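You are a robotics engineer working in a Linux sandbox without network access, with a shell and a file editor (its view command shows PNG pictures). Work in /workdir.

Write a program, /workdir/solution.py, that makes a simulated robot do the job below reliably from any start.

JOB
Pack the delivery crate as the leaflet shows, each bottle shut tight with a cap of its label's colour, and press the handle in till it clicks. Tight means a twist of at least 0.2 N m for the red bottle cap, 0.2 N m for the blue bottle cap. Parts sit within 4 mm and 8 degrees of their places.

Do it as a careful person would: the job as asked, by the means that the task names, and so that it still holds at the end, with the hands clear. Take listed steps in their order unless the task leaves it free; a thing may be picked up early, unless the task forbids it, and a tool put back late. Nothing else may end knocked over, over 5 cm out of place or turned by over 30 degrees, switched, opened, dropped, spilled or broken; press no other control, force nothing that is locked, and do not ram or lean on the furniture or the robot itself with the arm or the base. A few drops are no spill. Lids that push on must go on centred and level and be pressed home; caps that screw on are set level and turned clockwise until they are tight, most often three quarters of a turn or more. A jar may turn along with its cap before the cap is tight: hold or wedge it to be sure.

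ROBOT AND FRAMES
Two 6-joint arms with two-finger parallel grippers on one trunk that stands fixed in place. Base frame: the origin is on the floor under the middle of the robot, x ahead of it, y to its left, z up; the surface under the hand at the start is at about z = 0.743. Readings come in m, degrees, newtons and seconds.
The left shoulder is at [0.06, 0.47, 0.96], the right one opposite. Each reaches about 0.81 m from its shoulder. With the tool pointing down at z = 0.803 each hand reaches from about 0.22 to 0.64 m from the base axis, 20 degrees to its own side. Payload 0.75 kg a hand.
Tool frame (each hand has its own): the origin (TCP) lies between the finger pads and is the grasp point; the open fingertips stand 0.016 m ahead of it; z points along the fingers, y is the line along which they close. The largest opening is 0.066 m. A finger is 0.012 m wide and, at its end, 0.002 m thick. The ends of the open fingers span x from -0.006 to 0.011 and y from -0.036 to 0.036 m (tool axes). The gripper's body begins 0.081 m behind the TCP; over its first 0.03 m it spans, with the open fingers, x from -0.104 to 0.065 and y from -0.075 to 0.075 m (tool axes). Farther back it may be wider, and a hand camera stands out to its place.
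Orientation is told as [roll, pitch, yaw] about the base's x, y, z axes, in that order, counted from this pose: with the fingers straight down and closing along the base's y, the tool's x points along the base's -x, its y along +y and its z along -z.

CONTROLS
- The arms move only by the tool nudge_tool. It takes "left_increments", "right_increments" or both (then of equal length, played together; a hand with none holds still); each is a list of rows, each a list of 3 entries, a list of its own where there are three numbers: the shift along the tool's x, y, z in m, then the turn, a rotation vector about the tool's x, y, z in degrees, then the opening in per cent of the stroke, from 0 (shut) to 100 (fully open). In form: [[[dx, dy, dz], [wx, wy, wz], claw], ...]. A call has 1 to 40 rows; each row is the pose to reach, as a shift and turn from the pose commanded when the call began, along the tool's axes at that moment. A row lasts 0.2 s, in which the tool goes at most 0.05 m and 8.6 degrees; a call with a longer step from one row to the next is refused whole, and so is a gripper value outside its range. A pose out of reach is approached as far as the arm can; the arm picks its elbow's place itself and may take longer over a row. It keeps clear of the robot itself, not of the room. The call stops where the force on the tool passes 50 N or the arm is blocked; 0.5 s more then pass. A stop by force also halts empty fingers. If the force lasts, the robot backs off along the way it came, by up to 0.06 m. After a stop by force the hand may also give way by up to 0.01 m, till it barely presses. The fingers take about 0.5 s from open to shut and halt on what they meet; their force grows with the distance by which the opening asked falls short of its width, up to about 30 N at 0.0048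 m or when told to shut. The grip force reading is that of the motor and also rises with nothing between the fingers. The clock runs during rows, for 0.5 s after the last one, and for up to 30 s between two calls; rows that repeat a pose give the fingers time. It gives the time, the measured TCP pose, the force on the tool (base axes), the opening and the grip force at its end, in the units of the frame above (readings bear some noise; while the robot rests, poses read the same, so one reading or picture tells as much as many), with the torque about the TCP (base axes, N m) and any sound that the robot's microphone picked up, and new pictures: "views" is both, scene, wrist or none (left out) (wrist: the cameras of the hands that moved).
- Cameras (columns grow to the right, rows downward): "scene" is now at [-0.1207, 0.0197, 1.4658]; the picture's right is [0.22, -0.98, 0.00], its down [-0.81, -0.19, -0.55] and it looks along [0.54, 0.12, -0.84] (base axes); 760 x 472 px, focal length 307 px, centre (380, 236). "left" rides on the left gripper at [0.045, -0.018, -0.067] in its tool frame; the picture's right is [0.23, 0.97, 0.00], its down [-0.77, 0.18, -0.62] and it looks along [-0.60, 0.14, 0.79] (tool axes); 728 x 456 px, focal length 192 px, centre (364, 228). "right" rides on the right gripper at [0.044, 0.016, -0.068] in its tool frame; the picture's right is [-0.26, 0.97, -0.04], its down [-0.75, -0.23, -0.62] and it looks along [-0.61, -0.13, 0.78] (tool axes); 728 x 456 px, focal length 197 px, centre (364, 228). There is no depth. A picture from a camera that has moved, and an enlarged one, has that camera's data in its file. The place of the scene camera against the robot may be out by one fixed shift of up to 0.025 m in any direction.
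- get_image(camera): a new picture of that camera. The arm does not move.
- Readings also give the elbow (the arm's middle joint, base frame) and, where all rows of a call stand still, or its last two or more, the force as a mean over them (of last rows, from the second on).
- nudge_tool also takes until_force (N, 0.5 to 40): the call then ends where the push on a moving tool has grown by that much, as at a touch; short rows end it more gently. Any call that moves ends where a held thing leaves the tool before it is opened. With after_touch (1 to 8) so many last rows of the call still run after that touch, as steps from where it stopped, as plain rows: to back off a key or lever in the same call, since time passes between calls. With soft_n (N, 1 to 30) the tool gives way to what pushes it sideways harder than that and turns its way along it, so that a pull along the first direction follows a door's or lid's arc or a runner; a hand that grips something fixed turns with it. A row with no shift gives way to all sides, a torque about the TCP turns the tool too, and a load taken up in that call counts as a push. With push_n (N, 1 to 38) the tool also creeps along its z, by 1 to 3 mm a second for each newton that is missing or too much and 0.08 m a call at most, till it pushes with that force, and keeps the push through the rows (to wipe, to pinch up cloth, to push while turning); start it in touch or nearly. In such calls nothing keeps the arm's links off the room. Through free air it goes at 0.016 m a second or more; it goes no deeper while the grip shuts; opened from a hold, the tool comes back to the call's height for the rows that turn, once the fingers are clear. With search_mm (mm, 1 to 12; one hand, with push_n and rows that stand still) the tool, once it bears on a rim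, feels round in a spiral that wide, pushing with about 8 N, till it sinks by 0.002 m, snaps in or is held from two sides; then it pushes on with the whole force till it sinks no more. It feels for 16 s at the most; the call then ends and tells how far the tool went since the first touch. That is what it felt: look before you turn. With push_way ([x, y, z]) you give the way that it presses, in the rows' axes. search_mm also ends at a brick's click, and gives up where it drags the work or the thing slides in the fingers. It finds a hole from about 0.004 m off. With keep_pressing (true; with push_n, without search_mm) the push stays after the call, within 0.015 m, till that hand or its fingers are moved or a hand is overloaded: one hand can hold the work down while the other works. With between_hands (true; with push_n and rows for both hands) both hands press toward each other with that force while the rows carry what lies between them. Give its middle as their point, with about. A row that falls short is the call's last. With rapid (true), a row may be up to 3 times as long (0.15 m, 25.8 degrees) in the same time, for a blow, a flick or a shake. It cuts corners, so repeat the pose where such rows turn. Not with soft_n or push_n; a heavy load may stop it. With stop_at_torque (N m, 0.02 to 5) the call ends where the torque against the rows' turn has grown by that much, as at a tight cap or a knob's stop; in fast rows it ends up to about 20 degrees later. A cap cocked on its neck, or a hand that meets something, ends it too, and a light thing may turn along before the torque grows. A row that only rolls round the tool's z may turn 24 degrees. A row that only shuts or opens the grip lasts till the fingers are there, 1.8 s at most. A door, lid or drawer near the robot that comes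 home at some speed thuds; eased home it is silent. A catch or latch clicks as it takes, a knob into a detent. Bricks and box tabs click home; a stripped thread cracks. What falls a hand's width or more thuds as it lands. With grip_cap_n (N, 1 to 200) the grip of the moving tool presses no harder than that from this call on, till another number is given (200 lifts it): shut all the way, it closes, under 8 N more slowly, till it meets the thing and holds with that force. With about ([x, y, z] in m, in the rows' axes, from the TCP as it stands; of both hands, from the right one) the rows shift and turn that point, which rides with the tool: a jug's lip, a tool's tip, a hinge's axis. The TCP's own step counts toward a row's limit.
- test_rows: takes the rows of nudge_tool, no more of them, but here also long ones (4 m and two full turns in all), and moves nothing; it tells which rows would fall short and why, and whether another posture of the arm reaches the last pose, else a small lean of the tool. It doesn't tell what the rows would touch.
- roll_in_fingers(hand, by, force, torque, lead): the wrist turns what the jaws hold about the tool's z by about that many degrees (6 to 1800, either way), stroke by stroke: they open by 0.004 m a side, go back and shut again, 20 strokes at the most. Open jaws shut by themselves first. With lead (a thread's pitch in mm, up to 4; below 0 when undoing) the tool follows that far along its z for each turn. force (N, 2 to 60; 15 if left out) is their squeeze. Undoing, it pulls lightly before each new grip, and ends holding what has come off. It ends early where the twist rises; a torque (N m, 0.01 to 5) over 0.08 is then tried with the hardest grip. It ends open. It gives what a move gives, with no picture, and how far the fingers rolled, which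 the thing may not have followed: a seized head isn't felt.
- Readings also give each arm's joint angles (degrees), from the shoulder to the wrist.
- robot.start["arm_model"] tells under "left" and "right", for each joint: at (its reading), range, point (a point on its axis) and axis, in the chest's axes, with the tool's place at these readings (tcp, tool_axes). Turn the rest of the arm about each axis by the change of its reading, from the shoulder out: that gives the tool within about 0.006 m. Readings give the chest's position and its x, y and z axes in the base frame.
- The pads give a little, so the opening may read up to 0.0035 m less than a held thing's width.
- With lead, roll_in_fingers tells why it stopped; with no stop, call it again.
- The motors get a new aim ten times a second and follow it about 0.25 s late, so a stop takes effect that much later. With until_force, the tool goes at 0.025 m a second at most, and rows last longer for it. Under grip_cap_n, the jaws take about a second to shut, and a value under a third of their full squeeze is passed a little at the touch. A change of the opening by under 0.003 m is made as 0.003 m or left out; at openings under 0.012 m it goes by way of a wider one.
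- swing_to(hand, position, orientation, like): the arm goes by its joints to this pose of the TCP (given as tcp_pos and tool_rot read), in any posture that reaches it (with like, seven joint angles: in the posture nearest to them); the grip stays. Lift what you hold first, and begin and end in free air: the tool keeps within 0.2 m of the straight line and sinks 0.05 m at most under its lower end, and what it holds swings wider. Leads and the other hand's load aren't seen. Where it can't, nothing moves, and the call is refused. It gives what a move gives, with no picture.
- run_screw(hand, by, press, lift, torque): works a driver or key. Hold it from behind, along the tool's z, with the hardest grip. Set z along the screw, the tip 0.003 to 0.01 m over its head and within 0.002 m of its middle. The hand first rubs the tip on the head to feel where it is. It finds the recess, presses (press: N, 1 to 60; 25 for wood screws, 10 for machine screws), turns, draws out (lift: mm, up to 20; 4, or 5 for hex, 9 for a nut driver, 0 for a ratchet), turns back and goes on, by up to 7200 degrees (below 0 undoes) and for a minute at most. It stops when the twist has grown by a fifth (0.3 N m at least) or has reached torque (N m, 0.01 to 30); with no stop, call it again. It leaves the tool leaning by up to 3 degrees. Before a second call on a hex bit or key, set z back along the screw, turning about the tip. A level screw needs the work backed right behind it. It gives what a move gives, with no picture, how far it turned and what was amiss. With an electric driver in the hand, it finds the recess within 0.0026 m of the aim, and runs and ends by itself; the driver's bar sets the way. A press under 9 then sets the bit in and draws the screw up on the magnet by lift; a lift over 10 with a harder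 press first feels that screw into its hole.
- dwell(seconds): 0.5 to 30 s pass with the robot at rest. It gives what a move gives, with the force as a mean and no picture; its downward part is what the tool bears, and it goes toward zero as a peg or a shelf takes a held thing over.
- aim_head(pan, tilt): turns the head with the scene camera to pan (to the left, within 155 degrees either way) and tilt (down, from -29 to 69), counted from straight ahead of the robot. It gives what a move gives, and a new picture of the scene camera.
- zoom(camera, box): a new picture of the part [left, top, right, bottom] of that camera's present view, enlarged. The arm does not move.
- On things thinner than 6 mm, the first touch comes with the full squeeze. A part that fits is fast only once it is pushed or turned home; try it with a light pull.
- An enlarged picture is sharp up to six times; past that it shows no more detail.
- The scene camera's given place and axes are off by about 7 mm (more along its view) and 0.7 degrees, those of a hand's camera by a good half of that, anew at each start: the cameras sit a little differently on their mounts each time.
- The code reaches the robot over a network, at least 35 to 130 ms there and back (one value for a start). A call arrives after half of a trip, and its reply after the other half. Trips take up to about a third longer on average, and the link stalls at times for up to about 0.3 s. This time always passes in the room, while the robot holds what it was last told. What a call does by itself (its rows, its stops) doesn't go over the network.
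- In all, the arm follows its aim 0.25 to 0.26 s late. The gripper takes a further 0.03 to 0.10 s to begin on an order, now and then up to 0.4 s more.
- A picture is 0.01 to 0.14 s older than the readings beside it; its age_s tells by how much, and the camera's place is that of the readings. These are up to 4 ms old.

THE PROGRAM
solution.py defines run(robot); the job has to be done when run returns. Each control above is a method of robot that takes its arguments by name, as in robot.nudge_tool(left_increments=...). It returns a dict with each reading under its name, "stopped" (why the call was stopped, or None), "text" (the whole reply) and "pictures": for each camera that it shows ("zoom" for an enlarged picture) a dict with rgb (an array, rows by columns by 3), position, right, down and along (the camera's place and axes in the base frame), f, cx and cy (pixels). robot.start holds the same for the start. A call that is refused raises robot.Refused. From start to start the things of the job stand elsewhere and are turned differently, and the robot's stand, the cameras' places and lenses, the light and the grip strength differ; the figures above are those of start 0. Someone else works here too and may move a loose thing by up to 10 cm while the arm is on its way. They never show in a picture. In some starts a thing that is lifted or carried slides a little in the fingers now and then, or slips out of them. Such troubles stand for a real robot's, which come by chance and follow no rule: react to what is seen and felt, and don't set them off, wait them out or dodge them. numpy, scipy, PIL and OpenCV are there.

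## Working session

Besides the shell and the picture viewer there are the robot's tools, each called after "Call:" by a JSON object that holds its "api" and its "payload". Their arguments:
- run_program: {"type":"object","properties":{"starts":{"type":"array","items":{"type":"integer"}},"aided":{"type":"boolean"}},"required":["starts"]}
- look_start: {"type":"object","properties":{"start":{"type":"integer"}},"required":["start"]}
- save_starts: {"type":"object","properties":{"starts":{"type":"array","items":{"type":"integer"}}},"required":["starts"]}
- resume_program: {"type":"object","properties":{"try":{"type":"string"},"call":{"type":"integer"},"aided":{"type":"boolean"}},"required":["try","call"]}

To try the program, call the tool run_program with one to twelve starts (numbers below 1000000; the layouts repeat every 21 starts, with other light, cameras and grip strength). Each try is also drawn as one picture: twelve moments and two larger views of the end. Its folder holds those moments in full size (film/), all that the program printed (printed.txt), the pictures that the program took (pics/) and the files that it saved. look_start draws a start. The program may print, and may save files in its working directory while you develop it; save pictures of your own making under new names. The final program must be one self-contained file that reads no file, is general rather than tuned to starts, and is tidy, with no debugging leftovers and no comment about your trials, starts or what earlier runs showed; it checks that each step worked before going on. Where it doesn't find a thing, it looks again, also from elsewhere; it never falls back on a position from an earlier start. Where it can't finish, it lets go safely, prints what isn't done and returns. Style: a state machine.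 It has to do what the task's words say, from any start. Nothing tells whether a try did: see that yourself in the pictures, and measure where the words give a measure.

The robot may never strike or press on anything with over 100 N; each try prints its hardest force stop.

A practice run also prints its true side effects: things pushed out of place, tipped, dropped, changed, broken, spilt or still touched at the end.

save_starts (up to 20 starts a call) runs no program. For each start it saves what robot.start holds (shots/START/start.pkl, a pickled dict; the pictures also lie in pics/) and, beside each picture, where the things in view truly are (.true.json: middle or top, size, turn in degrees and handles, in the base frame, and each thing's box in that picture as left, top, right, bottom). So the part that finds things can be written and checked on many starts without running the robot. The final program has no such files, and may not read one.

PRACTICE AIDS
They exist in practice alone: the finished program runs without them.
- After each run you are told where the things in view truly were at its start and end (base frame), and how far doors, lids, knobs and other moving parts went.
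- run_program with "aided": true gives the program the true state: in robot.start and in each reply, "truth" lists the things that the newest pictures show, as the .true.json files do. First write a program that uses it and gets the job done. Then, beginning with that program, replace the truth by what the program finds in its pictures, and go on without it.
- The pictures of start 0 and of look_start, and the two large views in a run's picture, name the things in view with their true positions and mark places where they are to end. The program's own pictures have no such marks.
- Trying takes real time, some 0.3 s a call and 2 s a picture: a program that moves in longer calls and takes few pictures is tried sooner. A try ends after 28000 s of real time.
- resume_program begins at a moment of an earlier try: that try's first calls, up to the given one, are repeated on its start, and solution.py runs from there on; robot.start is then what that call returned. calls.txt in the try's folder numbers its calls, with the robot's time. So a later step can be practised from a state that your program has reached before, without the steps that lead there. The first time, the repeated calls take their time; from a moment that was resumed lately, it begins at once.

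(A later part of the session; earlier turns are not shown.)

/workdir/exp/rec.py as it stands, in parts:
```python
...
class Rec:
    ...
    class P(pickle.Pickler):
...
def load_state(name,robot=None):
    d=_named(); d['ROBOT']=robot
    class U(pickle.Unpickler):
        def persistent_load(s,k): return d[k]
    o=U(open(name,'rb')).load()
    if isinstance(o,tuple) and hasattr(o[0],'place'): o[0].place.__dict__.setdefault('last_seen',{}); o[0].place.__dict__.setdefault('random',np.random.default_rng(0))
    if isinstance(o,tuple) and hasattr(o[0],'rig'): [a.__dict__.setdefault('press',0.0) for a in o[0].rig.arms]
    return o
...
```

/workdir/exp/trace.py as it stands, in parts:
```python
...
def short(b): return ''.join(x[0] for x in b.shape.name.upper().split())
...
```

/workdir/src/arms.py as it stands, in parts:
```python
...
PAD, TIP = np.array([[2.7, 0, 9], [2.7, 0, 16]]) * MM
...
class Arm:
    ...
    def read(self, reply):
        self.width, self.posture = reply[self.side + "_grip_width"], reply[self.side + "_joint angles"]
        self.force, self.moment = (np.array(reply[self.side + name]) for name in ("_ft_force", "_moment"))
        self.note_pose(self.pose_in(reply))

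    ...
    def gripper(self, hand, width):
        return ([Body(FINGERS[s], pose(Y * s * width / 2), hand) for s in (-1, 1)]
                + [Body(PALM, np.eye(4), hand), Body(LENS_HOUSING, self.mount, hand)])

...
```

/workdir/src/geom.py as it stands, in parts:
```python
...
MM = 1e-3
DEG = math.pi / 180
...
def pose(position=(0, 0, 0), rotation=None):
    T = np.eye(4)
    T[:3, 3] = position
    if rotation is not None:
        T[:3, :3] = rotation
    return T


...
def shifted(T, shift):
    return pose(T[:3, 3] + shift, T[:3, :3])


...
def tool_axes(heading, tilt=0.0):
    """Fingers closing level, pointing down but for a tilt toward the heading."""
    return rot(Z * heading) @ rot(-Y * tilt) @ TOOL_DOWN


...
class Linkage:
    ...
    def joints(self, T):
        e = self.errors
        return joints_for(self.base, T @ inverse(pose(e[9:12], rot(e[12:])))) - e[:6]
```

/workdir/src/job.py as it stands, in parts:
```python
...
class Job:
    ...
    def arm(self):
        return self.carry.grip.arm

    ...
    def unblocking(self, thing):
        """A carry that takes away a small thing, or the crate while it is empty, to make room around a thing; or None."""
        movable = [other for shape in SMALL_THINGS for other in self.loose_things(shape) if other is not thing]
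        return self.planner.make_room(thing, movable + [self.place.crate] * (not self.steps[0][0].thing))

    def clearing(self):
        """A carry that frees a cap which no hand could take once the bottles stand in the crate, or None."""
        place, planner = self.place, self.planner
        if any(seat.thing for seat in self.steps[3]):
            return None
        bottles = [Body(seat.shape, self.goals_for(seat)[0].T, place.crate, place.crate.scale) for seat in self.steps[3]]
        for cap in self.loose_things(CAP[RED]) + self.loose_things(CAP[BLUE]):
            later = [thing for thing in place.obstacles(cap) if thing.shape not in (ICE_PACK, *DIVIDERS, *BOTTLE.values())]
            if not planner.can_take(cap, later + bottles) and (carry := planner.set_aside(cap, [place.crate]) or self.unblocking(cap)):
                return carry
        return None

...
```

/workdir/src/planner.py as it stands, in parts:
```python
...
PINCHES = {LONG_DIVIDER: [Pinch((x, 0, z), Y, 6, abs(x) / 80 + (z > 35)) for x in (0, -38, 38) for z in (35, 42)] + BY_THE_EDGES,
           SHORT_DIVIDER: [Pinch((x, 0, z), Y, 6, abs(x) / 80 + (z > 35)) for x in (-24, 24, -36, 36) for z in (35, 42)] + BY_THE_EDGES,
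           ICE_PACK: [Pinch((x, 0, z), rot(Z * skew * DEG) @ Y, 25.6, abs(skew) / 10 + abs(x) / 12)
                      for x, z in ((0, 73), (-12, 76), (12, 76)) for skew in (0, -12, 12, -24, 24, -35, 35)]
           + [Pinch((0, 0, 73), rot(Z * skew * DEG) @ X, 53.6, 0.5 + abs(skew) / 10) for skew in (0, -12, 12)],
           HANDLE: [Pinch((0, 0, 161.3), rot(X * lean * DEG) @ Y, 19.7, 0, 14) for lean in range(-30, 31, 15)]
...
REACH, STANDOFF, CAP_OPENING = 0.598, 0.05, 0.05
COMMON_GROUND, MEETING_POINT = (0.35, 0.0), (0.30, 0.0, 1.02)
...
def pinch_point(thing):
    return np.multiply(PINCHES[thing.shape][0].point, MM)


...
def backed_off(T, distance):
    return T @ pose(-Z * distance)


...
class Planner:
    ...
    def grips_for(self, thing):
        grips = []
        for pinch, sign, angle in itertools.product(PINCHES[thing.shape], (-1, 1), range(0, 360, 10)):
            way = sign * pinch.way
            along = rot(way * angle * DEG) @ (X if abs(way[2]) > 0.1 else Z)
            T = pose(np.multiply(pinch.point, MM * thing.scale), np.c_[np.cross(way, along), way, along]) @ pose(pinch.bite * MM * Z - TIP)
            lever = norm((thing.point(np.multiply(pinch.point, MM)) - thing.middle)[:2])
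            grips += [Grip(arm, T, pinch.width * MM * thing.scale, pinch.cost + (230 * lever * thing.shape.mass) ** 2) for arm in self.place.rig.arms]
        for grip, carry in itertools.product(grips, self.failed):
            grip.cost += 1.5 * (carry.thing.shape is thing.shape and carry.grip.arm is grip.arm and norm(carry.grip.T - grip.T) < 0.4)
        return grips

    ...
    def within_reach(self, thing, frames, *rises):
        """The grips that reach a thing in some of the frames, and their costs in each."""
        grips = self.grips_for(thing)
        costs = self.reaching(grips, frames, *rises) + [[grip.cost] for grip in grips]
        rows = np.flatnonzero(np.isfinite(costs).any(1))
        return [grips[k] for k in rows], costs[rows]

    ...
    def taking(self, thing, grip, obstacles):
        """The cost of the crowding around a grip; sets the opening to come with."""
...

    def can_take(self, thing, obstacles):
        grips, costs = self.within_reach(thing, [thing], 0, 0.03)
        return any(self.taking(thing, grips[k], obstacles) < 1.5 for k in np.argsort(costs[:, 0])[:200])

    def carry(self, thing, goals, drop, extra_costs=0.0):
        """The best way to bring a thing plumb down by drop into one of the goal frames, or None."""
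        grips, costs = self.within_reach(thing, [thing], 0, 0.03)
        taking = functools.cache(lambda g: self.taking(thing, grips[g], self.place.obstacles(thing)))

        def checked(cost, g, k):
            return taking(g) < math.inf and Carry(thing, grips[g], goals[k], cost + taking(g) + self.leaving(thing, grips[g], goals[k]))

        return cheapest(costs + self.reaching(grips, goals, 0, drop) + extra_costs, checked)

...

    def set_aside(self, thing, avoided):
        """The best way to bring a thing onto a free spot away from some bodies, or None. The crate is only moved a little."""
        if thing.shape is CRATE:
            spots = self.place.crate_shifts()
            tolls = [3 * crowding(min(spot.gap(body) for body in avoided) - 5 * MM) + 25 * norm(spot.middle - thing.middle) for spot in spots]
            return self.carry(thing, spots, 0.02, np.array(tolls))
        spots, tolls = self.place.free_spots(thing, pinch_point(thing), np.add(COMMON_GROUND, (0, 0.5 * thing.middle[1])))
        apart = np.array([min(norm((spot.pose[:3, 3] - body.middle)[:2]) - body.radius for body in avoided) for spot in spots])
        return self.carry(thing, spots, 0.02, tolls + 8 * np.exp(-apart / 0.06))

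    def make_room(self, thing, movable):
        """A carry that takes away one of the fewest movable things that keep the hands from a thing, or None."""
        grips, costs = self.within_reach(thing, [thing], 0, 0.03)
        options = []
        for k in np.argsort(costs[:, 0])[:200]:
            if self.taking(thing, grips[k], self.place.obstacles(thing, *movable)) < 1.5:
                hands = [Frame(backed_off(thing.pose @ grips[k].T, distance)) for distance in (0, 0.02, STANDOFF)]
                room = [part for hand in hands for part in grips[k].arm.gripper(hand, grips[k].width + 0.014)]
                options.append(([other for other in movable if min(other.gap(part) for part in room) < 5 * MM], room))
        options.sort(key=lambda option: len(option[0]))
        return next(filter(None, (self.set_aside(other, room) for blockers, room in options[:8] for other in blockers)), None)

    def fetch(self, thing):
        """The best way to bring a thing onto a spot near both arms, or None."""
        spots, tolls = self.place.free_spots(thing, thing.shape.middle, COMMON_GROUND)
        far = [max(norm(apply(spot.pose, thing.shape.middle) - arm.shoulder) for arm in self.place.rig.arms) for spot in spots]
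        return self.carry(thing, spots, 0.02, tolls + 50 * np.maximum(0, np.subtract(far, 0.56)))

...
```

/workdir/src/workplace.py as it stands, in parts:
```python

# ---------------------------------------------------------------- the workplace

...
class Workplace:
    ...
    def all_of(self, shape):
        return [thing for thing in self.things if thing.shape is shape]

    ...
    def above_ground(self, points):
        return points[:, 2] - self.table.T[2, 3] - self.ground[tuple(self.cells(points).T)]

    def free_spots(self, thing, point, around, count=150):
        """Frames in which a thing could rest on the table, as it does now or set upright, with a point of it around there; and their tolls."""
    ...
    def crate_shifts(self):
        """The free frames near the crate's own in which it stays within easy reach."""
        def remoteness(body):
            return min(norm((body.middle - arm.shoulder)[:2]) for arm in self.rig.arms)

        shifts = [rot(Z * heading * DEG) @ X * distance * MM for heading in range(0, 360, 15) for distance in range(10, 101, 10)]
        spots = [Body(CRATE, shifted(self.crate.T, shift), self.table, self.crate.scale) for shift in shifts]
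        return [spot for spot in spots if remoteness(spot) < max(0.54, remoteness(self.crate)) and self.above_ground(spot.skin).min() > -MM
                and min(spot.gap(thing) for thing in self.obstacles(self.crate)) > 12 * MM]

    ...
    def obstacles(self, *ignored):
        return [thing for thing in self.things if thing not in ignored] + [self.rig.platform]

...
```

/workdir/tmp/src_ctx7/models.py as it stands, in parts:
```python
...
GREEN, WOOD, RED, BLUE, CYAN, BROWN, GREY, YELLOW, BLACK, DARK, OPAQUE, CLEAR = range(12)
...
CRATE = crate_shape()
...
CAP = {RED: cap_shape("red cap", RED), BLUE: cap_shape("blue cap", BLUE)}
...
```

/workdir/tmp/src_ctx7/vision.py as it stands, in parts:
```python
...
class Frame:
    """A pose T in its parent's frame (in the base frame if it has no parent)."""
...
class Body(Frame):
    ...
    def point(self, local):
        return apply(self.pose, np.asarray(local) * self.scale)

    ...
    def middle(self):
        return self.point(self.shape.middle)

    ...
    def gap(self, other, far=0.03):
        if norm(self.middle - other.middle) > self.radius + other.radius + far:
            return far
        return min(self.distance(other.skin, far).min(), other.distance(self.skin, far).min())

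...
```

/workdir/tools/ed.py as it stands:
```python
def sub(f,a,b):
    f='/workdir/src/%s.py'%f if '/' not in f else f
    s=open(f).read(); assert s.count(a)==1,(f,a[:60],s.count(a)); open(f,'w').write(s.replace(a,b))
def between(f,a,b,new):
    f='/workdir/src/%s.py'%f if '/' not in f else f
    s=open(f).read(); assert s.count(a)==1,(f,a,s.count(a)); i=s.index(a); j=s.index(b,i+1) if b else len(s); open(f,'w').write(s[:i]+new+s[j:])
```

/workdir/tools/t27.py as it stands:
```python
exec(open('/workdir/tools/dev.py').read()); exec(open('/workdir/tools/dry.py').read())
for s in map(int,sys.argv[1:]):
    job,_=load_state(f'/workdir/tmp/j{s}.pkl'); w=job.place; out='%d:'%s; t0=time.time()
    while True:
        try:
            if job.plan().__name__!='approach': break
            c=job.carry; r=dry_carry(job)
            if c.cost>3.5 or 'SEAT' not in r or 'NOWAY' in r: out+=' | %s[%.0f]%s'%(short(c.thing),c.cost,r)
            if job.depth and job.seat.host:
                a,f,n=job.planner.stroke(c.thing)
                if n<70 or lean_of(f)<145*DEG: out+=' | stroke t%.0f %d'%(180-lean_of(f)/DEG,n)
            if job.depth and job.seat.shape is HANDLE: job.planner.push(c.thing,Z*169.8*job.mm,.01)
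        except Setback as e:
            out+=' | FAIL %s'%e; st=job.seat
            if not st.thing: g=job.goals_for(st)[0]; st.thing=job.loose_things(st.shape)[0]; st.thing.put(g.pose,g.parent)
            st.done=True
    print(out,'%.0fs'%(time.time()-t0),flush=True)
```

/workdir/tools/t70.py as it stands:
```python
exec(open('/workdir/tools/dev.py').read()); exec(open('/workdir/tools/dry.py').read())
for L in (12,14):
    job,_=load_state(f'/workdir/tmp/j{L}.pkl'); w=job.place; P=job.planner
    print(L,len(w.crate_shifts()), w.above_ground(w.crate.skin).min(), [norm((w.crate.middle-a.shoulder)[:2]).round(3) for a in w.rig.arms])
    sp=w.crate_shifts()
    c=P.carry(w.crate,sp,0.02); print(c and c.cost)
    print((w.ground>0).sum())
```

```bash
cd /workdir/tools; export OMP_NUM_THREADS=1; sed -i 's/\[norm((w.crate.middle-a.shoulder)\[:2\]).round(3) for/[round(norm((w.crate.middle-a.shoulder)[:2]),3) for/' t70.py; python3 t70.py; cat ../src/models.py | sed -n 1,152p
```

```text
12 38 0.0 [0.539, 0.811]
0.5127740951094462
2640
14 64 0.0 [0.531, 0.669]
0.42685776310060175
3805


# ---------------------------------------------------------------- shapes

GREEN, WOOD, RED, BLUE, CYAN, BROWN, GREY, YELLOW, BLACK, DARK, OPAQUE, CLEAR = range(12)


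class Solid:
    """A convex piece of one colour, given by its corners in mm.

    OPAQUE pieces only hide what is behind them, CLEAR ones only take up room."""

    def __init__(self, corners, colour, traced=True):
        self.corners = np.asarray(corners, float) * MM
        self.colour = colour
        self.traced = traced and colour < OPAQUE
        self.middle = (self.corners.min(0) + self.corners.max(0)) / 2
        self.radius = np.linalg.norm(self.corners - self.middle, axis=1).max()
        hull = ConvexHull(self.corners)
        planes, face = np.unique(np.round(hull.equations, 6) + 0.0, axis=0, return_inverse=True)
        self.normals, self.offsets = planes[:, :3], -planes[:, 3]
        self.edges = []
        for i, (triangle, others) in enumerate(zip(hull.simplices, hull.neighbors)):
            for k, j in enumerate(others):
                sides = self.normals[face[i]], self.normals[face[j]]
                if j > i and sides[0] @ sides[1] < 0.99999:
                    self.edges.append((*self.corners[np.delete(triangle, k)], *sides))

    def edge_points(self, spacing):
        """Rows of point, direction of its edge and the normals of the two faces there."""
        rows = []
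        for a, b, n1, n2 in self.edges:
            count = max(1, round(norm(b - a) / spacing))
            rows += [(a + (b - a) * (k + 0.5) / count, unit(b - a), n1, n2) for k in range(count)]
        return np.array(rows)


class Shape:
    """A rigid set of solids with its origin in the middle of its foot."""

    def __init__(self, name, solids, symmetry=1, colour=WOOD, mass=0.02):
        self.name, self.solids, self.symmetry, self.colour, self.mass = name, solids, symmetry, colour, mass
        self.corners = np.vstack([s.corners for s in solids])
        self.low, self.high = self.corners.min(0), self.corners.max(0)
        self.middle, self.radius = (self.low + self.high) / 2, norm(self.high - self.low) / 2
        self.normals, self.offsets = np.vstack([s.normals for s in solids]), np.hstack([s.offsets for s in solids])
        self.core = np.array([s.middle for s in solids])
        self.first_faces = np.cumsum([0] + [len(s.offsets) for s in solids[:-1]])
        traced = [(s.edge_points(2 * MM), s.colour) for s in solids if s.traced]
        self.trace = np.vstack([np.zeros((0, 4, 3))] + [rows for rows, _ in traced])
        self.trace_colour = np.array([colour for rows, colour in traced for _ in rows], int)
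        skin = np.vstack([self.corners] + [s.edge_points(5 * MM)[:, 0] for s in solids])
        self.skin = skin[np.unique(np.round(skin / (4 * MM)), axis=0, return_index=True)[1]]
        points = qmc.scale(qmc.Halton(3, scramble=False).random(1200), self.low, self.high)
        inside = np.array([(points @ s.normals.T < s.offsets).all(1) & (s.colour < OPAQUE) for s in solids])
        rows = np.flatnonzero(inside.any(0))[:100]
        self.flesh, self.flesh_colour = points[rows], np.array([solids[k].colour for k in inside.argmax(0)[rows]], int)


def span(extent):
    return (-extent / 2, extent / 2) if np.isscalar(extent) else extent


def box(x, y, z):
    return list(itertools.product(span(x), span(y), span(z)))


def plate(x, y, z):
    return list(itertools.product(span(x), span(y), [z]))


def ring(diameter, z, sides=40):
    return [(diameter / 2 * math.cos(a), diameter / 2 * math.sin(a), z)
            for a in np.arange(sides) * 2 * math.pi / sides]


def rounded_square(side, radius, z):
    core = side / 2 - radius
    return [(i * (core + radius * math.cos(a)), j * (core + radius * math.sin(a)), z)
            for i in (-1, 1) for j in (-1, 1) for a in np.linspace(0, math.pi / 2, 6)]


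FLOOR, RIM = 10, 64.2


def crate_shape():
    wall = (FLOOR, RIM)
    solids = [Solid(box(173.8, 139.8, (0, FLOOR)), WOOD)]
    for s, colour in ((-1, RED), (1, BLUE)):
        solids += [Solid(box(159.6, (62.3 * s, 69.9 * s), wall), WOOD),
                   Solid(box(27.2, (58.5 * s, 62.3 * s), wall), WOOD),
                   Solid(box((79.8 * s, 86.9 * s), 139.8, wall), colour),
                   Solid(box((97 * s, 101 * s), 29, (24, 57)), OPAQUE)]
        for t in (-1, 1):
            solids += [Solid(box((75.8 * s, 79.8 * s), (3.4 * t, 62.3 * t), wall), colour),
                       Solid(box((20.3 * t, 75.8 * t), (58.5 * s, 62.3 * s), wall), WOOD),
                       Solid(box((86.9 * s, 97 * s), (10.6 * t, 14.5 * t), (24, 57)), OPAQUE)]
    return Shape("crate", solids)


def bottle_shape(name, label, drink):
    def body(side, *heights):
        return [corner for z in heights for corner in rounded_square(side, 8.3, z)]

    brim = rounded_square(45.5, 16, 106)
    return Shape(name, [Solid(body(51, 3.5, 55), drink), Solid(body(53.7, 55, 92.1), label),
                        Solid(body(53.3, 92.1) + rounded_square(48, 9, 98) + brim, drink),
                        Solid(brim + ring(35, 115, 16), drink, traced=False),
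                        Solid(body(53.7, 0, 55), CLEAR),
                        Solid(ring(30, 115, 16) + ring(30, 137.7, 16), CLEAR)], symmetry=4, colour=label, mass=0.265)


def cap_shape(name, colour):
    return Shape(name, [Solid(ring(35.4, 0) + ring(35.4, 16.1), colour)], symmetry=0, colour=colour)


def handle_shape():
    bar = [(x, y, 161.3 + z) for x in (-87.6, 87.6) for y, z, _ in ring(19.7, 0, 24)]
    legs = [Solid(box((87.6 * s, 96.1 * s), 19.6, (0.6, 174)), WOOD) for s in (-1, 1)]
    return Shape("handle", legs + [Solid(bar, BROWN)], symmetry=2)


def finger_shape(s):
    """The finger on the side s of the tool's y, with the jaws shut."""
    tip = plate((-1.8, 8.0), (0.1 * s, 1.7 * s), 16)
    waist = plate((-17.7, 16.9), (4.5 * s, 21.6 * s), -28.6)
    root = plate((-27.6, 34.4), (5 * s, 30 * s), -52)
    return Shape("finger", [Solid(tip + waist, BLACK), Solid(waist + root, OPAQUE),
                            Solid(root + plate((-30, 29), (6 * s, 30 * s), -84), OPAQUE)])


CRATE = crate_shape()
LONG_DIVIDER = Shape("long divider", [Solid(box(157.6, 6, (0, 23.7)), WOOD), Solid(box(27.1, 6, (23.7, 48)), WOOD)]
                     + [Solid(box((20.4 * s, 78.8 * s), 6, (23.7, 48)), WOOD) for s in (-1, 1)], symmetry=2)
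SHORT_DIVIDER = Shape("short divider", [Solid(box(123.6, 6, (24.1, 48)), WOOD)]
                      + [Solid(box((3.4 * s, 61.8 * s), 6, (0, 24.1)), WOOD) for s in (-1, 1)], symmetry=2)
DIVIDERS = LONG_DIVIDER, SHORT_DIVIDER
STAND = Shape("stand", [Solid(box(80, 103.6, (0, 5.5)), WOOD)]
              + [Solid(box(80, (y + 3.8 * s, y + 11.6 * s), (5.5, 18.8)), WOOD) for y in (-40, 0, 40) for s in (-1, 1)],
              symmetry=2)
ICE_PACK = Shape("ice pack", [Solid(box(53.6, 25.6, (0, 85.7)) + plate(47.8, 20, 89.3), CYAN),
                              Solid(ring(12, 89.3, 12) + ring(12, 96, 12), GREY)], symmetry=2, colour=CYAN)
BOTTLE = {RED: bottle_shape("red bottle", RED, DARK), BLUE: bottle_shape("blue bottle", BLUE, WOOD)}
CAP = {RED: cap_shape("red cap", RED), BLUE: cap_shape("blue cap", BLUE)}
HANDLE = handle_shape()
FINGERS = {s: finger_shape(s) for s in (-1, 1)}
PALM = Shape("palm", [Solid(box((-32, 36), 156, (-118, -80)), OPAQUE),
                      Solid(box((-108, -30), 50, (-152, -94)), OPAQUE),
                      Solid(box((-34, 24), 60, (-225, -118)), OPAQUE)])
LENS_HOUSING = Shape("camera", [Solid(box(22, 22, (-24, -1)), OPAQUE)])
LIMB = Shape("limb", [Solid(box(64, 80, (-20, 320)), OPAQUE)])
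PLATFORM = Shape("platform", [Solid(box((-300, 170), 1160, (800, 840)), OPAQUE)])
```

```bash
cd /workdir/tools; export OMP_NUM_THREADS=1; cat > t70.py <<'E'
exec(open('/workdir/tools/dev.py').read()); exec(open('/workdir/tools/dry.py').read())
for L in (12,14):
    job,_=load_state(f'/workdir/tmp/j{L}.pkl'); w=job.place; P=job.planner
    cap=max(w.all_of(CAP[BLUE]),key=lambda t:t.middle[0]); print(L,w.crate.middle.round(3),cap.middle.round(3))
    calls=[]; P.set_aside=lambda o,room: calls.append((o,room))
    job.unblocking(cap); print([short(o) for o,_ in calls])
    room=[r for o,r in calls if o is w.crate][0]
    print('rows x, cols y from +100 to -100; gap to hand / * blocked by things')
    for dx in range(100,-101,-20):
        row=''
        for dy in range(100,-101,-20):
            s=Body(CRATE,shifted(w.crate.T,np.array([dx,dy,0])*MM),w.table,w.crate.scale)
            row+='%4.0f%s'%(1000*min(s.gap(b) for b in room),'*' if min(s.gap(t) for t in w.obstacles(w.crate))<.012 else ' ')
        print('%4d'%dx,row)
E
python3 t70.py
```

```text
12 [0.52 0.2  0.78] [0.68 0.1  0.76]
['RB', 'C', 'IP', 'C']
rows x, cols y from +100 to -100; gap to hand / * blocked by things
 100  -12* -12* -12* -12* -12* -12* -12* -10* -12* -12* -12*
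  80   -4  -12* -12* -12* -12* -12* -12* -12* -12* -12* -12*
  60    3*  -8  -12  -12* -12* -12* -12* -12* -12* -12* -12*
  40    3*  -7   -9  -12  -12  -12* -12  -12  -12  -12* -12*
  20   -5*  -9*  -3*  -4  -12  -12  -12  -12  -12  -12  -12 
   0    4*  -5*  -6*  -7*  -3   -8  -12  -12  -12  -12  -12 
 -20   20*  11*   3*  -5*  -7*  -9   -4   -7  -12  -12* -12*
 -40   30*  26*  19*  11*   3*  -4*  -7   -7   -9   -7* -12*
 -60   30*  30*  30*  26*  19*  11*   3   -4*  -2*   2*  -2*
 -80   30*  30*  30*  30*  30*  27*  19*  12*   8*  12*   7*
-100   30*  30*  30*  30*  30*  30*  30*  28*  19*  19*  15*
14 [0.43 0.09 0.77] [0.56 0.03 0.75]
['C', 'C', 'C', 'C', 'C', 'C', 'C', 'C']
rows x, cols y from +100 to -100; gap to hand / * blocked by things
 100   -5*  -9*  -9*  -5* -10*  -9*  -6*  -7*  -6*  -9*  -8*
  80   -4*  -9*  -8*  -9* -10* -10* -10* -10*  -8*  -9*  -9*
  60   -1*  -9*  -9*  -6*  -9*  -8*  -8*  -7*  -8*  -9*  -9*
  40    1*  -9   -8   -8*  -8*  -9* -10*  -9*  -9*  -9*  -9*
  20    5*  -7   -9   -2   -5   -9   -6   -6   -9*  -7*  -8*
   0    9*   2*  -6   -3   -4   -9   -9   -8   -9*  -9* -10*
 -20   15*   3*  -5*  -6*  -6   -7   -6   -9   -5*  -5*  -9*
 -40   16*   4*  -5*  -4*  -3*  -3*  -4*  -3*  -2*  -0*   1*
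 -60   18*   7*   6*   6*   6*   7*   7*   8*  10*  11*  12*
 -80   26*  21*  16*  16*  16*  17*  18*  19*  19*  20*  20*
-100   30*  30*  30*  26*  27*  29*  30*  30*  30*  30*  30*
```

```bash
cd /workdir; cat src/geom.py src/arms.py; grep -n "def gap" -B22 -A12 src/vision.py
```

```text
import collections
import contextlib
import functools
import itertools
import math
from dataclasses import dataclass, field

import cv2
import numpy as np
from scipy import ndimage
from scipy.spatial import ConvexHull
from scipy.spatial.transform import Rotation
from scipy.stats import qmc

# ---------------------------------------------------------------- geometry

MM = 1e-3
DEG = math.pi / 180
X, Y, Z = np.eye(3)


def unit(v):
    v = np.asarray(v, float)
    return v / np.maximum(np.linalg.norm(v, axis=-1, keepdims=True), 1e-12)


def norm(v):
    return float(np.linalg.norm(v))


def wrap(angle, period=2 * math.pi):
    return (angle + period / 2) % period - period / 2


def rot(vector):
    return cv2.Rodrigues(np.asarray(vector, float))[0]


def rotvec(matrix):
    return Rotation.from_matrix(matrix).as_rotvec()


def pose(position=(0, 0, 0), rotation=None):
    T = np.eye(4)
    T[:3, 3] = position
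    if rotation is not None:
        T[:3, :3] = rotation
    return T


def upright(x, y, z, yaw):
    return pose((x, y, z), rot(Z * yaw))


def yaw_of(T):
    return math.atan2(T[1, 0], T[0, 0])


def lean_of(T):
    return math.acos(min(1.0, max(-1.0, T[2, 2])))


def inverse(T):
    return pose(-T[:3, :3].T @ T[:3, 3], T[:3, :3].T)


def apply(T, points):
    return np.asarray(points, float) @ T[:3, :3].T + T[:3, 3]


def shifted(T, shift):
    return pose(T[:3, 3] + shift, T[:3, :3])


def nudged(T, step):
    """T shifted by step[:3] and turned about its own origin by step[3:], in the outer axes."""
    return pose(T[:3, 3] + step[:3], rot(step[3:]) @ T[:3, :3])


def step_to(A, B):
    """The step for which nudged(A, step) is B."""
    return np.r_[B[:3, 3] - A[:3, 3], rotvec(B[:3, :3] @ A[:3, :3].T)]


# ---------------------------------------------------------------- kinematics

TOOL_DOWN = np.diag([-1.0, 1.0, -1.0])
UPPER_ARM, FOREARM, HAND = 0.30594, 0.300, 0.1997
ELBOW_OFFSET = 11.31 * DEG
JOINT_LOW = np.array([-110, -60, 25, -130, 12, -168]) * DEG
JOINT_HIGH = np.array([110, 69, 170, 130, 122, 168]) * DEG


def tool_pose(position, angles):
    return pose(position, Rotation.from_euler("xyz", angles, degrees=True).as_matrix() @ TOOL_DOWN)


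def tool_angles(T):
    return Rotation.from_matrix(T[:3, :3] @ TOOL_DOWN).as_euler("xyz", degrees=True)


def tool_axes(heading, tilt=0.0):
    """Fingers closing level, pointing down but for a tilt toward the heading."""
    return rot(Z * heading) @ rot(-Y * tilt) @ TOOL_DOWN


def forward(shoulder, q):
    """Tool pose, joint axes and points on them, for joint angles counted as on the right arm."""
    R = rot(Z * q[0])
    side = R[:, 1]
    elbow = shoulder + R @ rot(Y * (q[1] + ELBOW_OFFSET))[:, 2] * UPPER_ARM
    R = R @ rot(Y * (q[1] + q[2]))
    along = R[:, 2]
    wrist = elbow + along * FOREARM
    R = R @ rot(Z * q[3]) @ rot(Y * q[4])
    axes = np.array([Z, side, side, along, R[:, 1], R[:, 2]])
    points = np.array([shoulder, shoulder, elbow, wrist, wrist, wrist])
    return pose(wrist + R[:, 2] * HAND, R @ rot(Z * q[5])), axes, points


def jacobian(shoulder, q):
    T, axes, points = forward(shoulder, q)
    return np.vstack([np.cross(axes, T[:3, 3] - points).T, axes.T])


def joints_for(shoulder, T):
    """Elbow-up joint angles for one or many tool poses; the arm is stretched where they are out of reach."""
    x, y, z = np.moveaxis(T[..., :3, 3] - T[..., :3, 2] * HAND - shoulder, -1, 0)
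    bend = np.arccos(np.clip((x * x + y * y + z * z - UPPER_ARM ** 2 - FOREARM ** 2) / (2 * UPPER_ARM * FOREARM), -1, 1))
    heading = np.arctan2(y, x)
    slope = np.arctan2(np.hypot(x, y), z) + np.arctan2(UPPER_ARM * np.sin(bend), FOREARM + UPPER_ARM * np.cos(bend))

    def turned(u, v, angle):
        cos, sin = np.cos(angle)[..., None], np.sin(angle)[..., None]
        return cos * u + sin * v, cos * v - sin * u

    ahead, side = turned(T[..., 0, :3], T[..., 1, :3], heading)
    along, across = turned(T[..., 2, :3], ahead, slope)
    return np.stack([heading, slope - bend - ELBOW_OFFSET, bend + ELBOW_OFFSET, np.arctan2(side[..., 2], across[..., 2]),
                     np.arccos(np.clip(along[..., 2], -1, 1)), np.arctan2(along[..., 1], -along[..., 0])], axis=-1)


class Linkage:
    """An arm's true geometry: errors of the joints' zeros, of the shoulder's place and of the tool's."""

    SPREAD = np.r_[np.array([0.8, 0.4, 0.4, 2.2, 2, 2.2]) * DEG, np.array([7, 2.5, 1.5, 0.3, 0.3, 0.3]) * MM, [0.15 * DEG] * 3]

    def __init__(self, shoulder):
        self.shoulder, self.errors = np.asarray(shoulder, float), np.zeros(len(self.SPREAD))

    @property
    def base(self):
        return self.shoulder + self.errors[6:9]

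    def tool(self, q, errors=None):
        e = self.errors if errors is None else errors
        return forward(self.shoulder + e[6:9], q + e[:6])[0] @ pose(e[9:12], rot(e[12:]))

    def joints(self, T):
        e = self.errors
        return joints_for(self.base, T @ inverse(pose(e[9:12], rot(e[12:])))) - e[:6]


# ---------------------------------------------------------------- the robot

STROKE = 0.066
PAD, TIP = np.array([[2.7, 0, 9], [2.7, 0, 16]]) * MM
JOINT_GIVE = np.array([0, 0.24, 0.272, 0.72, 0.72, 0]) * DEG
JOINT_FRICTION = np.array([0.23, 0.19, 0.27, 0.09, 0.14, 0.2]) * DEG
LOAD_FRICTION = np.array([0, 0.117, 0.112, 0, 0, 0]) * DEG
SHOULDER_TORQUE = 8.2


class Setback(Exception):
    """A step did not go as planned."""


def line_between(A, B, stride, turn=5 * DEG):
    """Poses from A (left out) to B, no more than stride and turn apart."""
    step = step_to(A, B)
    count = math.ceil(max(norm(step[:3]) / stride, norm(step[3:]) / turn, 1))
    return [nudged(A, step * k / count) for k in range(1, count + 1)]


class Arm:
    """One arm: where its hand truly is, and moves that make up for the joints' give and friction."""

    def __init__(self, rig, side, start):
        self.rig, self.side = rig, side
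        self.shoulder = np.add(start["chest position"], start["arm_model"][side]["point"][1])
        self.linkage, self.trim = Linkage(self.shoulder), np.eye(4)
        self.load = self.commanded = None
        self.opening, self.press = STROKE, 0.0
        self.mount = self.told_mount = inverse(self.pose_in(start)) @ camera_pose(start["pictures"][side])
        inward = -np.sign(self.shoulder[1])
        self.home = joints_for(self.shoulder, pose(self.shoulder + (0.28, 0.08 * inward, 0.13), tool_axes(60 * DEG * inward, 42 * DEG)))
        self.read(start)

    def pose_in(self, reply):
        return tool_pose(reply[self.side + "_tcp_pos"], reply[self.side + "_tool_rot"])

    def read(self, reply):
        self.width, self.posture = reply[self.side + "_grip_width"], reply[self.side + "_joint angles"]
        self.force, self.moment = (np.array(reply[self.side + name]) for name in ("_ft_force", "_moment"))
        self.note_pose(self.pose_in(reply))

    def note_pose(self, reading):
        """New frames for the hand and its camera; earlier pictures keep the old ones."""
        self.q = joints_for(self.shoulder, reading)
        self.hand = Frame(self.tool(self.q))
        self.eye = Frame(self.mount, self.hand)
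        if self.load:
            self.load.parent = self.hand

    @property
    def twist(self):
        """The torque against a clockwise turn about the upright, as the wrist's last joint feels it."""
        along = forward(self.shoulder, self.q)[0][:3, 2]
        return self.moment @ along / along[2]

    @property
    def at_home(self):
        return np.abs(self.q - self.home).max() < 3 * DEG

    def tool(self, q):
        return self.linkage.tool(q) @ self.trim

    def joints(self, T):
        return self.linkage.joints(T @ inverse(self.trim))

    def gripper(self, hand, width):
        return ([Body(FINGERS[s], pose(Y * s * width / 2), hand) for s in (-1, 1)]
                + [Body(PALM, np.eye(4), hand), Body(LENS_HOUSING, self.mount, hand)])

    def limbs(self, q):
        _, axes, points = forward(self.linkage.base, q + self.linkage.errors[:6])
        ways = unit(points[2:4] - points[1:3])
        return [Body(LIMB, pose(joint, np.c_[np.cross(axes[1], way), axes[1], way])) for joint, way in zip(points[1:3], ways)]

    def parts(self):
        return self.gripper(self.hand, self.width) + self.limbs(self.q)

    def torques(self, q, press=0.0):
        """What the joints bear at q, while the hand presses down with so many newtons."""
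        T, axes, points = forward(self.shoulder, q)
        carried = (self.load.shape.mass * self.load.scale ** 3 if self.load else 0) - press / 9.81
        masses = ((1, 0.50, 0.3 * points[1] + 0.7 * points[2]), (2, 0.46, 0.38 * points[2] + 0.62 * points[3]),
                  (5, 0.47, points[3] + 0.095 * T[:3, 2]), (5, carried, apply(T, PAD)))
        return sum(9.81 * mass * (np.cross(Z, place - points) * axes).sum(1) * (np.arange(6) <= last)
                   for last, mass, place in masses)

    def aim(self, q, ways=0, press=0.0):
        """The pose to command so that joints which move those ways come to rest at q."""
        torque = self.torques(q, press)
        friction = JOINT_FRICTION + LOAD_FRICTION * np.abs(torque)
        return forward(self.shoulder, q - JOINT_GIVE * torque + friction * ways)[0]

    def paced(self, path):
        """The path with more rows where the shoulder lifts near its limit, as it stalls there in haste."""
        for a, b in zip([self.q] + path, path):
            stride = max(0.5, 1.5 * (SHOULDER_TORQUE - self.torques(a)[1])) * DEG
            yield from np.linspace(a, b, 1 + max(1, math.ceil((a[1] - b[1]) / stride)))[1:]

    def relax(self):
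        """Command the pose where the arm is, so that it presses on nothing and its command is known."""
        aim = self.aim(self.q)
        self.rig.call("swing_to", hand=self.side, position=aim[:3, 3].tolist(), orientation=tool_angles(aim).tolist(), like=list(self.posture))
        self.commanded, self.press = aim, 0.0

    def send(self, aims, **options):
        """Command these poses, a row each. Gives the last reply."""
        if self.commanded is None:
            self.relax()
        aims = [T for A, B in zip([self.commanded] + aims, aims) for T in line_between(A, B, 0.048, 8.3 * DEG)]
        for part in np.array_split(np.array(aims), math.ceil(len(aims) / 28)):
            steps = [step_to(np.eye(4), inverse(self.commanded) @ T) for T in part]
            claw = float(np.clip(100 * self.opening / STROKE, 0, 100))
            rows = [[step[:3].round(6).tolist(), (step[3:] / DEG).round(4).tolist(), claw] for step in steps]
            reply = self.rig.call("nudge_tool", **{self.side + "_increments": rows}, **options)
            self.commanded = None if reply["stopped"] else part[-1]
            if reply["stopped"]:
                raise Setback(f"the {self.side} arm was stopped: {reply['stopped']}")
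        return reply

    def follow(self, path, press=0.0, **options):
        """Go through these joint angles, a row each, while the downward push changes to press."""
        aims, ways, turning, path = [], np.zeros(6), self.q, list(self.paced(path))
        for k, q in enumerate(path, 1):
            moved = (np.abs(q - turning) > 0.06 * DEG) | ((q - turning) * ways > 0)
            ways, turning = np.where(moved, np.sign(q - turning), ways), np.where(moved, q, turning)
            aims.append(self.aim(q, ways, self.press + (press - self.press) * k / len(path)))
        self.press = press
        return self.send(aims, **options)

    def glide(self, *poses, speed=0.1, **options):
        """Move the hand along straight lines through these poses."""
        line = [T for A, B in zip((self.hand.T,) + poses, poses) for T in line_between(A, B, 0.2 * speed)]
        return self.follow([self.joints(T) for T in line], **options)

    def hover_at(self, T, speed):
        """Glide to a pose in free air. Where the hand comes to rest well beside it, later moves make up for that."""
        self.glide(T, speed=speed)
        miss = (self.hand.T - T)[:3, 3] * (1, 1, 0)
        self.commanded = shifted(self.commanded, unit(miss) * np.clip(norm(miss) - 1.2 * MM, 0, 2 * MM))

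    def sweep(self, start, end, stride=0.035):
        """Joint angles from start (left out) to end, about a stride of the hand apart."""
        steps = [jacobian(self.shoulder, start + (end - start) * t) @ (end - start) for t in (0, 0.5, 1)]
        count = math.ceil(max(max(norm(step[:3]), 0.33 * norm(step[3:])) for step in steps) / stride + 1e-6)
        return [start + (end - start) * k / count for k in range(1, count + 1)]

    def swing(self, start, end, stride=0.035):
        """Like sweep, but the wrist rises plumb and the hand turns about the upright; None where the joints cannot."""
        A, B = self.tool(start), self.tool(end)
        wrists = [apply(T, -HAND * Z) - self.shoulder for T in (A, B)]
        first, last = (np.array([math.hypot(x, y), math.atan2(y, x), z]) for x, y, z in wrists)
        _, _, z, w = Rotation.from_matrix(B[:3, :3] @ A[:3, :3].T).as_quat()
        rough = (end - start) @ (1, 0, 0, 0, 0, -1)
        turn = rough + wrap(2 * math.atan2(z, w) - rough)
        tip = rotvec(rot(-Z * turn) @ B[:3, :3] @ A[:3, :3].T)
        poses = []
        for share in np.linspace(0, 1, len(self.sweep(start, end, stride)) + 1):
            radius, heading, height = first + (last - first) * share
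            R = rot(Z * turn * share) @ rot(tip * share) @ A[:3, :3]
            poses.append(pose(self.shoulder + rot(Z * heading) @ (radius, 0, height) + R[:, 2] * HAND, R))
        path = self.joints(np.array(poses))
        within = np.all((path > JOINT_LOW - 4 * DEG) & (path < JOINT_HIGH + 4 * DEG))
        return list(path[1:]) if within and np.abs(np.diff(path, axis=0)).max() < 12 * stride else None

    def set_jaws(self, opening):
        self.opening = opening
        if self.commanded is None:
            self.relax()
        self.send([self.commanded] * 2)
        return self.width

    def lean(self, force):
        self.press = force
        self.send([self.aim(self.q, 0, force)] * 2)


class Rig:
    """The robot: its two arms and three cameras."""

    def __init__(self, robot):
        self.robot = robot
        self.left, self.right = self.arms = [Arm(self, side, robot.start) for side in ("left", "right")]
        self.platform = Body(PLATFORM, np.eye(4))
        self.lenses = dict(robot.start["pictures"])
        self.head = Frame(camera_pose(self.lenses["scene"]))
        self.gains = dict.fromkeys(self.lenses, np.ones(3))
        self.settled, self.clicked = True, False

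    def call(self, control, **arguments):
        try:
            reply = getattr(self.robot, control)(**arguments)
        except self.robot.Refused as refusal:
            raise Setback(f"{control} was refused: {refusal}") from refusal
        self.settled = control not in ("nudge_tool", "swing_to", "aim_head")
        self.clicked |= any(sound in str(reply.get("heard")) for sound in ("snap", "click"))
        if "left_tcp_pos" in reply:
            for arm in self.arms:
                arm.read(reply)
        return reply

    def other(self, arm):
        return self.right if arm is self.left else self.left

    def parts(self):
        return self.left.parts() + self.right.parts() + [self.platform]

    def aim_head(self, pan, tilt):
        self.lenses["scene"] = self.call("aim_head", pan=pan, tilt=tilt)["pictures"]["scene"]
        self.head = Frame(camera_pose(self.lenses["scene"]))

    def eye(self, arm):
        return arm.eye if arm else self.head

    def shoot(self, arm=None, box=None):
        """A new picture from an arm's camera, else the scene camera's; of a part of its view, if a box is given."""
        camera = arm.side if arm else "scene"
        if not self.settled:
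            self.call("dwell", seconds=0.5)
        if box is None:
            data = self.call("get_image", camera=camera)["pictures"][camera]
        else:
            data = self.call("zoom", camera=camera, box=[int(v) for v in box])["pictures"]["zoom"]
        if arm:
            arm.note_pose(camera_pose(data) @ inverse(arm.told_mount))
        return Picture(data, self.eye(arm), self.gains[camera], self.parts())

    def balance(self, arm, table):
        camera = arm.side if arm else "scene"
        self.gains[camera] = self.gains[camera] * self.shoot(arm).colour_cast(table)

    def box_around(self, points, arm=None, most=6.0):
        """The part of a camera's view that holds these points."""
        lens = self.lenses[arm.side if arm else "scene"]
        size, local = np.array(lens["rgb"].shape[1::-1]), apply(inverse(self.eye(arm).pose), points)
        pixels = np.clip(size / 2 + lens["f"] * local[:, :2] / np.maximum(local[:, 2:], 1e-3), 0, size)
        half = size / 2 * np.clip((np.ptp(pixels, axis=0) / size).max(), 1 / most, 1)
        middle = np.clip((pixels.min(0) + pixels.max(0)) / 2, half, size - half)
        return np.r_[middle - half, middle + half]
31-    @property
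32-    def middle(self):
33-        return self.point(self.shape.middle)
34-
35-    @property
36-    def radius(self):
37-        return self.shape.radius * self.scale
38-
39-    @property
40-    def skin(self):
41-        return self.point(self.shape.skin)
42-
43-    def distance(self, points, far=0.03):
44-        """How far each point lies outside of the body, at least; no more than far is told."""
45-        shape, local = self.shape, apply(inverse(self.pose), points) / self.scale
46-        near = np.all((local > shape.low - far) & (local < shape.high + far), axis=1)
47-        result = np.full(len(local), far)
48-        if near.any():
49-            heights = np.maximum.reduceat(shape.normals @ local[near].T - shape.offsets[:, None], shape.first_faces)
50-            result[near] = np.minimum(far, self.scale * heights.min(0))
51-        return result
52-
53:    def gap(self, other, far=0.03):
54-        if norm(self.middle - other.middle) > self.radius + other.radius + far:
55-            return far
56-        return min(self.distance(other.skin, far).min(), other.distance(self.skin, far).min())
57-
58-    def overlaps(self, other):
59-        return self.gap(other) < -2 * MM or any(a.distance(b.point(b.shape.core)).min() < 0 for a, b in ((self, other), (other, self)))
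60-
61-
62-# Each colour is a stretch between two points (log red/green, log blue/green), from shade to full light.
63-HUES = {GREEN: ((-0.14, -0.16), (-0.22, -0.20)), WOOD: ((0.12, -0.27), (0.28, -0.40)),
64-        RED: ((0.62, -0.05), (1.50, 0.0)), BLUE: ((-0.30, 0.36), (-0.65, 0.80)),
65-        CYAN: ((-0.36, 0.08), (-0.75, 0.14)), BROWN: ((0.30, -0.21), (0.46, -0.30)),
```

```bash
cd /workdir/tools; export OMP_NUM_THREADS=1; cat > t70.py <<'E'
exec(open('/workdir/tools/dev.py').read()); exec(open('/workdir/tools/dry.py').read())
job,_=load_state(f'/workdir/tmp/j12.pkl'); w=job.place; P=job.planner
cap=max(w.all_of(CAP[BLUE]),key=lambda t:t.middle[0]); a=w.rig.left; print((a.linkage.errors[:6]/DEG).round(1),a.linkage.errors[6:9].round(4))
for tilt in (35,40,45,50,55,60):
  for h in (-45,-30,-15):
    T=pose(cap.point(pinch_point(cap)),tool_axes(h*DEG,tilt*DEG))@pose(7*MM*Z-TIP)
    print(tilt,h,(a.joints(T)/DEG).round(1),(a.joints(shifted(T,.03*Z))/DEG).round(1)[1:3],[round(1000*min(p.gap(w.crate) for p in a.gripper(Frame(backed_off(T,d)),.05))) for d in (0,.02,.05)], round(1000*min(w.above_ground(p.skin).min() for p in a.gripper(Frame(T),.05)),1))
E
python3 t70.py
```

```text
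[ 0.6  0.1 -0.2 -1.4  1.3 -1.2] [-0.  0.  0.]
35 -45 [-28.9  81.4  11.5 -10.4  52.5  22. ] [78.5 11.5] [-1, -3, 15] 1.4
35 -30 [-31.8  81.4  11.5   2.3  50.7  -0.3] [78.5 11.5] [-1, -4, 13] 1.4
35 -15 [-34.7  81.4  11.5  14.8  53.  -22.5] [78.5 11.5] [4, -3, 13] 1.4
40 -45 [-28.5  73.2  30.2 -16.1  37.8  28.2] [69.6 31.6] [-3, -8, 5] 1.4
40 -30 [-31.9  70.8  35.1   2.8  32.7  -0.9] [67.4 36.3] [-3, -8, 5] 1.4
40 -15 [-35.1  74.1  28.4  20.7  39.4 -28.8] [70.5 30. ] [1, -7, 5] 1.4
45 -45 [-28.2  69.1  41.  -24.9  27.4  37.2] [65.5 42.4] [-3, -3, 2] 1.5
45 -30 [-31.9  67.3  44.8   3.7  21.5  -1.8] [63.8 46. ] [-4, -3, 4] 1.5
45 -15 [-35.6  69.7  39.8  30.1  29.  -38.4] [66.1 41.2] [0, -3, -3] 1.5
50 -45 [-27.8  67.1  48.  -39.5  19.7  51.8] [63.4 49.5] [-8, -3, -2] 1.6
50 -30 [-31.9  65.5  51.4   5.8  11.8  -3.9] [61.8 52.9] [-3, -3, 4] 1.6
50 -15 [-36.   67.7  46.8  44.6  21.7 -53. ] [63.9 48.5] [-4, -3, -7] 1.6
55 -45 [-27.4  66.2  52.9 -63.5  15.1  75.8] [62.3 54.7] [-15, -10, -7] -0.3
55 -30 [-31.9  64.7  56.2  16.8   2.8 -14.9] [60.8 58. ] [-8, -10, -6] -0.3
55 -15 [-36.4  66.7  51.9  66.5  17.4 -74.9] [62.8 53.7] [-12, -10, -7] -0.3
60 -45 [-27.1  66.2  56.5 -93.6  14.7 105.8] [62.1 58.6] [-14, -17, -12] -10.7
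60 -30 [ -32.    64.6   59.8  166.9    3.4 -165. ] [60.6 61.8] [-10, -17, -11] -10.7
60 -15 [ -36.8   66.6   55.4   92.7   17.  -101. ] [62.5 57.6] [-11, -17, -12] -10.7
```

```bash
cd /workdir; export OMP_NUM_THREADS=1; PYTHONPATH=tools python3 - <<'E'
from ed import *
between('planner','    def set_aside(self, thing, avoided):','        spots, tolls = self.place.free_spots(thing, pinch_point(thing), np.add(COMMON_GROUND, (0, 0.5','''    def shift_crate(self, thing):
        """The best way to move the crate a little farther from a thing, or None."""
        crate, spots = self.place.crate, self.place.crate_shifts()
        gains = np.array([spot.gap(thing, 0.3) for spot in spots]) - crate.gap(thing, 0.3)
        return self.carry(crate, spots, 0.02, np.where(gains > 5 * MM, -80 * gains, np.inf))

    def set_aside(self, thing, avoided):
        """The best way to bring a thing onto a free spot away from some bodies, or None."""
''')
between('planner','        options.sort(key=lambda option: len(option[0]))','    def fetch(self, thing):','''        for blockers, room in sorted(options, key=lambda option: len(option[0]))[:8]:
            for other in blockers:
                if carry := self.shift_crate(thing) if other.shape is CRATE else self.set_aside(other, room):
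                    return carry
        return None

''')
sub('workplace','for distance in range(10, 101, 10)]','for distance in range(10, 41, 10)]')
sub('workplace','remoteness(spot) < max(0.54, remoteness(self.crate))','remoteness(spot) < max(0.57, remoteness(self.crate))')
sub('workplace','self.obstacles(self.crate)) > 12 * MM]','self.obstacles(self.crate)) > 8 * MM]')
sub('planner','''        grips = []
        for pinch, sign, angle in itertools.product(PINCHES[thing.shape], (-1, 1), range(0, 360, 10)):''','''        grips, angles = [], range(0, 360, 5 if thing.shape in CAP.values() else 10)
        for pinch, sign, angle in itertools.product(PINCHES[thing.shape], (-1, 1), angles):''')
E
cd tools; python3 t27.py 12 8 14
```

```text
12: | C[-2] l w10 t0/0>table0 | C[-0] l w10 t0/0>table0 | IP[5] l w24 t40/40>table0 | BC[4] l w33 t45/45>SEAT | H[7] r w18 t20/54>air l w18 t40/10>SEAT 28s
8: | RC[5] l w37 t20/20>table0 | RB[3] r w31 t10/10>table0 | RB[4] r w31 t50/50>SEAT | H[5] r w21 t10/54>air l w21 t41/30>SEAT 26s
14: | C[-2] l w11 t0/0>table0 | H[5] r w19 t20/54>air l w19 t45/20>SEAT 34s
```

```bash
cd /workdir; export OMP_NUM_THREADS=1; PYTHONPATH=tools python3 - <<'E'
from ed import *
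between('planner','    def can_take(self, thing, obstacles):','    def carry(self, thing, goals','''    def free_grips(self, thing, obstacles):
        """Some grips that reach a thing among these obstacles, the easiest first."""
        grips, costs = self.within_reach(thing, [thing], 0, 0.03)
        return (grips[k] for k in np.argsort(costs[:, 0])[:400] if self.taking(thing, grips[k], obstacles) < 1.5)

''')
between('planner','''        grips, costs = self.within_reach(thing, [thing], 0, 0.03)
        options = []''','        for blockers, room in sorted','''        options = []
        for grip in self.free_grips(thing, self.place.obstacles(thing, *movable)):
            hands = [Frame(backed_off(thing.pose @ grip.T, distance)) for distance in (0, 0.02, STANDOFF)]
            room = [part for hand in hands for part in grip.arm.gripper(hand, grip.width + 0.014)]
            options.append(([other for other in movable if min(other.gap(part) for part in room) < 5 * MM], room))
''')
sub('job','''            if not planner.can_take(cap, later + bottles) and (carry :=''','''            hemmed_in = len(list(itertools.islice(planner.free_grips(cap, later + bottles), 4))) < 4
            if hemmed_in and (carry :=''')
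sub('job','''which no hand could take once''','''which would be hard to take once''')
E
cd tools; (python3 mc.py 0 42 25 > ../tmp/mc_a.txt 2>&1 &) ; python3 t27.py 12 8 14 2 9; python3 mc.py 42 56 25 > ../tmp/mc_b.txt 2>&1; cat ../tmp/mc_a.txt ../tmp/mc_b.txt
```

```text
12: | C[-2] l w10 t0/0>table0 | C[-0] l w10 t0/0>table0 | BC[7] l w33 t45/45>table0 | IP[5] l w24 t40/40>table0 | H[7] r w18 t20/54>air l w18 t40/10>SEAT 35s
8: | RC[5] l w37 t20/20>table0 | RB[3] r w31 t10/10>table0 | RB[4] r w31 t50/50>SEAT | H[5] r w21 t10/54>air l w21 t41/30>SEAT 32s
14: | C[-2] l w11 t0/0>table0 | H[5] r w19 t20/54>air l w19 t45/20>SEAT 47s
2: | IP[4] l w24 t40/40>SEAT | RB[2] r w29 t20/20>table0 | RB[4] r w29 t60/60>SEAT | H[7] r w19 t20/38>air l w19 t48/25>SEAT 19s
9: | IP[4] r w26 t10/10>table0 | IP[5] l w26 t50/50>SEAT | H[6] r w20 t20/38>air l w20 t54/33>SEAT 24s
9 L9  | BB[5] r w31 t70/70>SEAT NOWAY(load True)
done 14 328s
```

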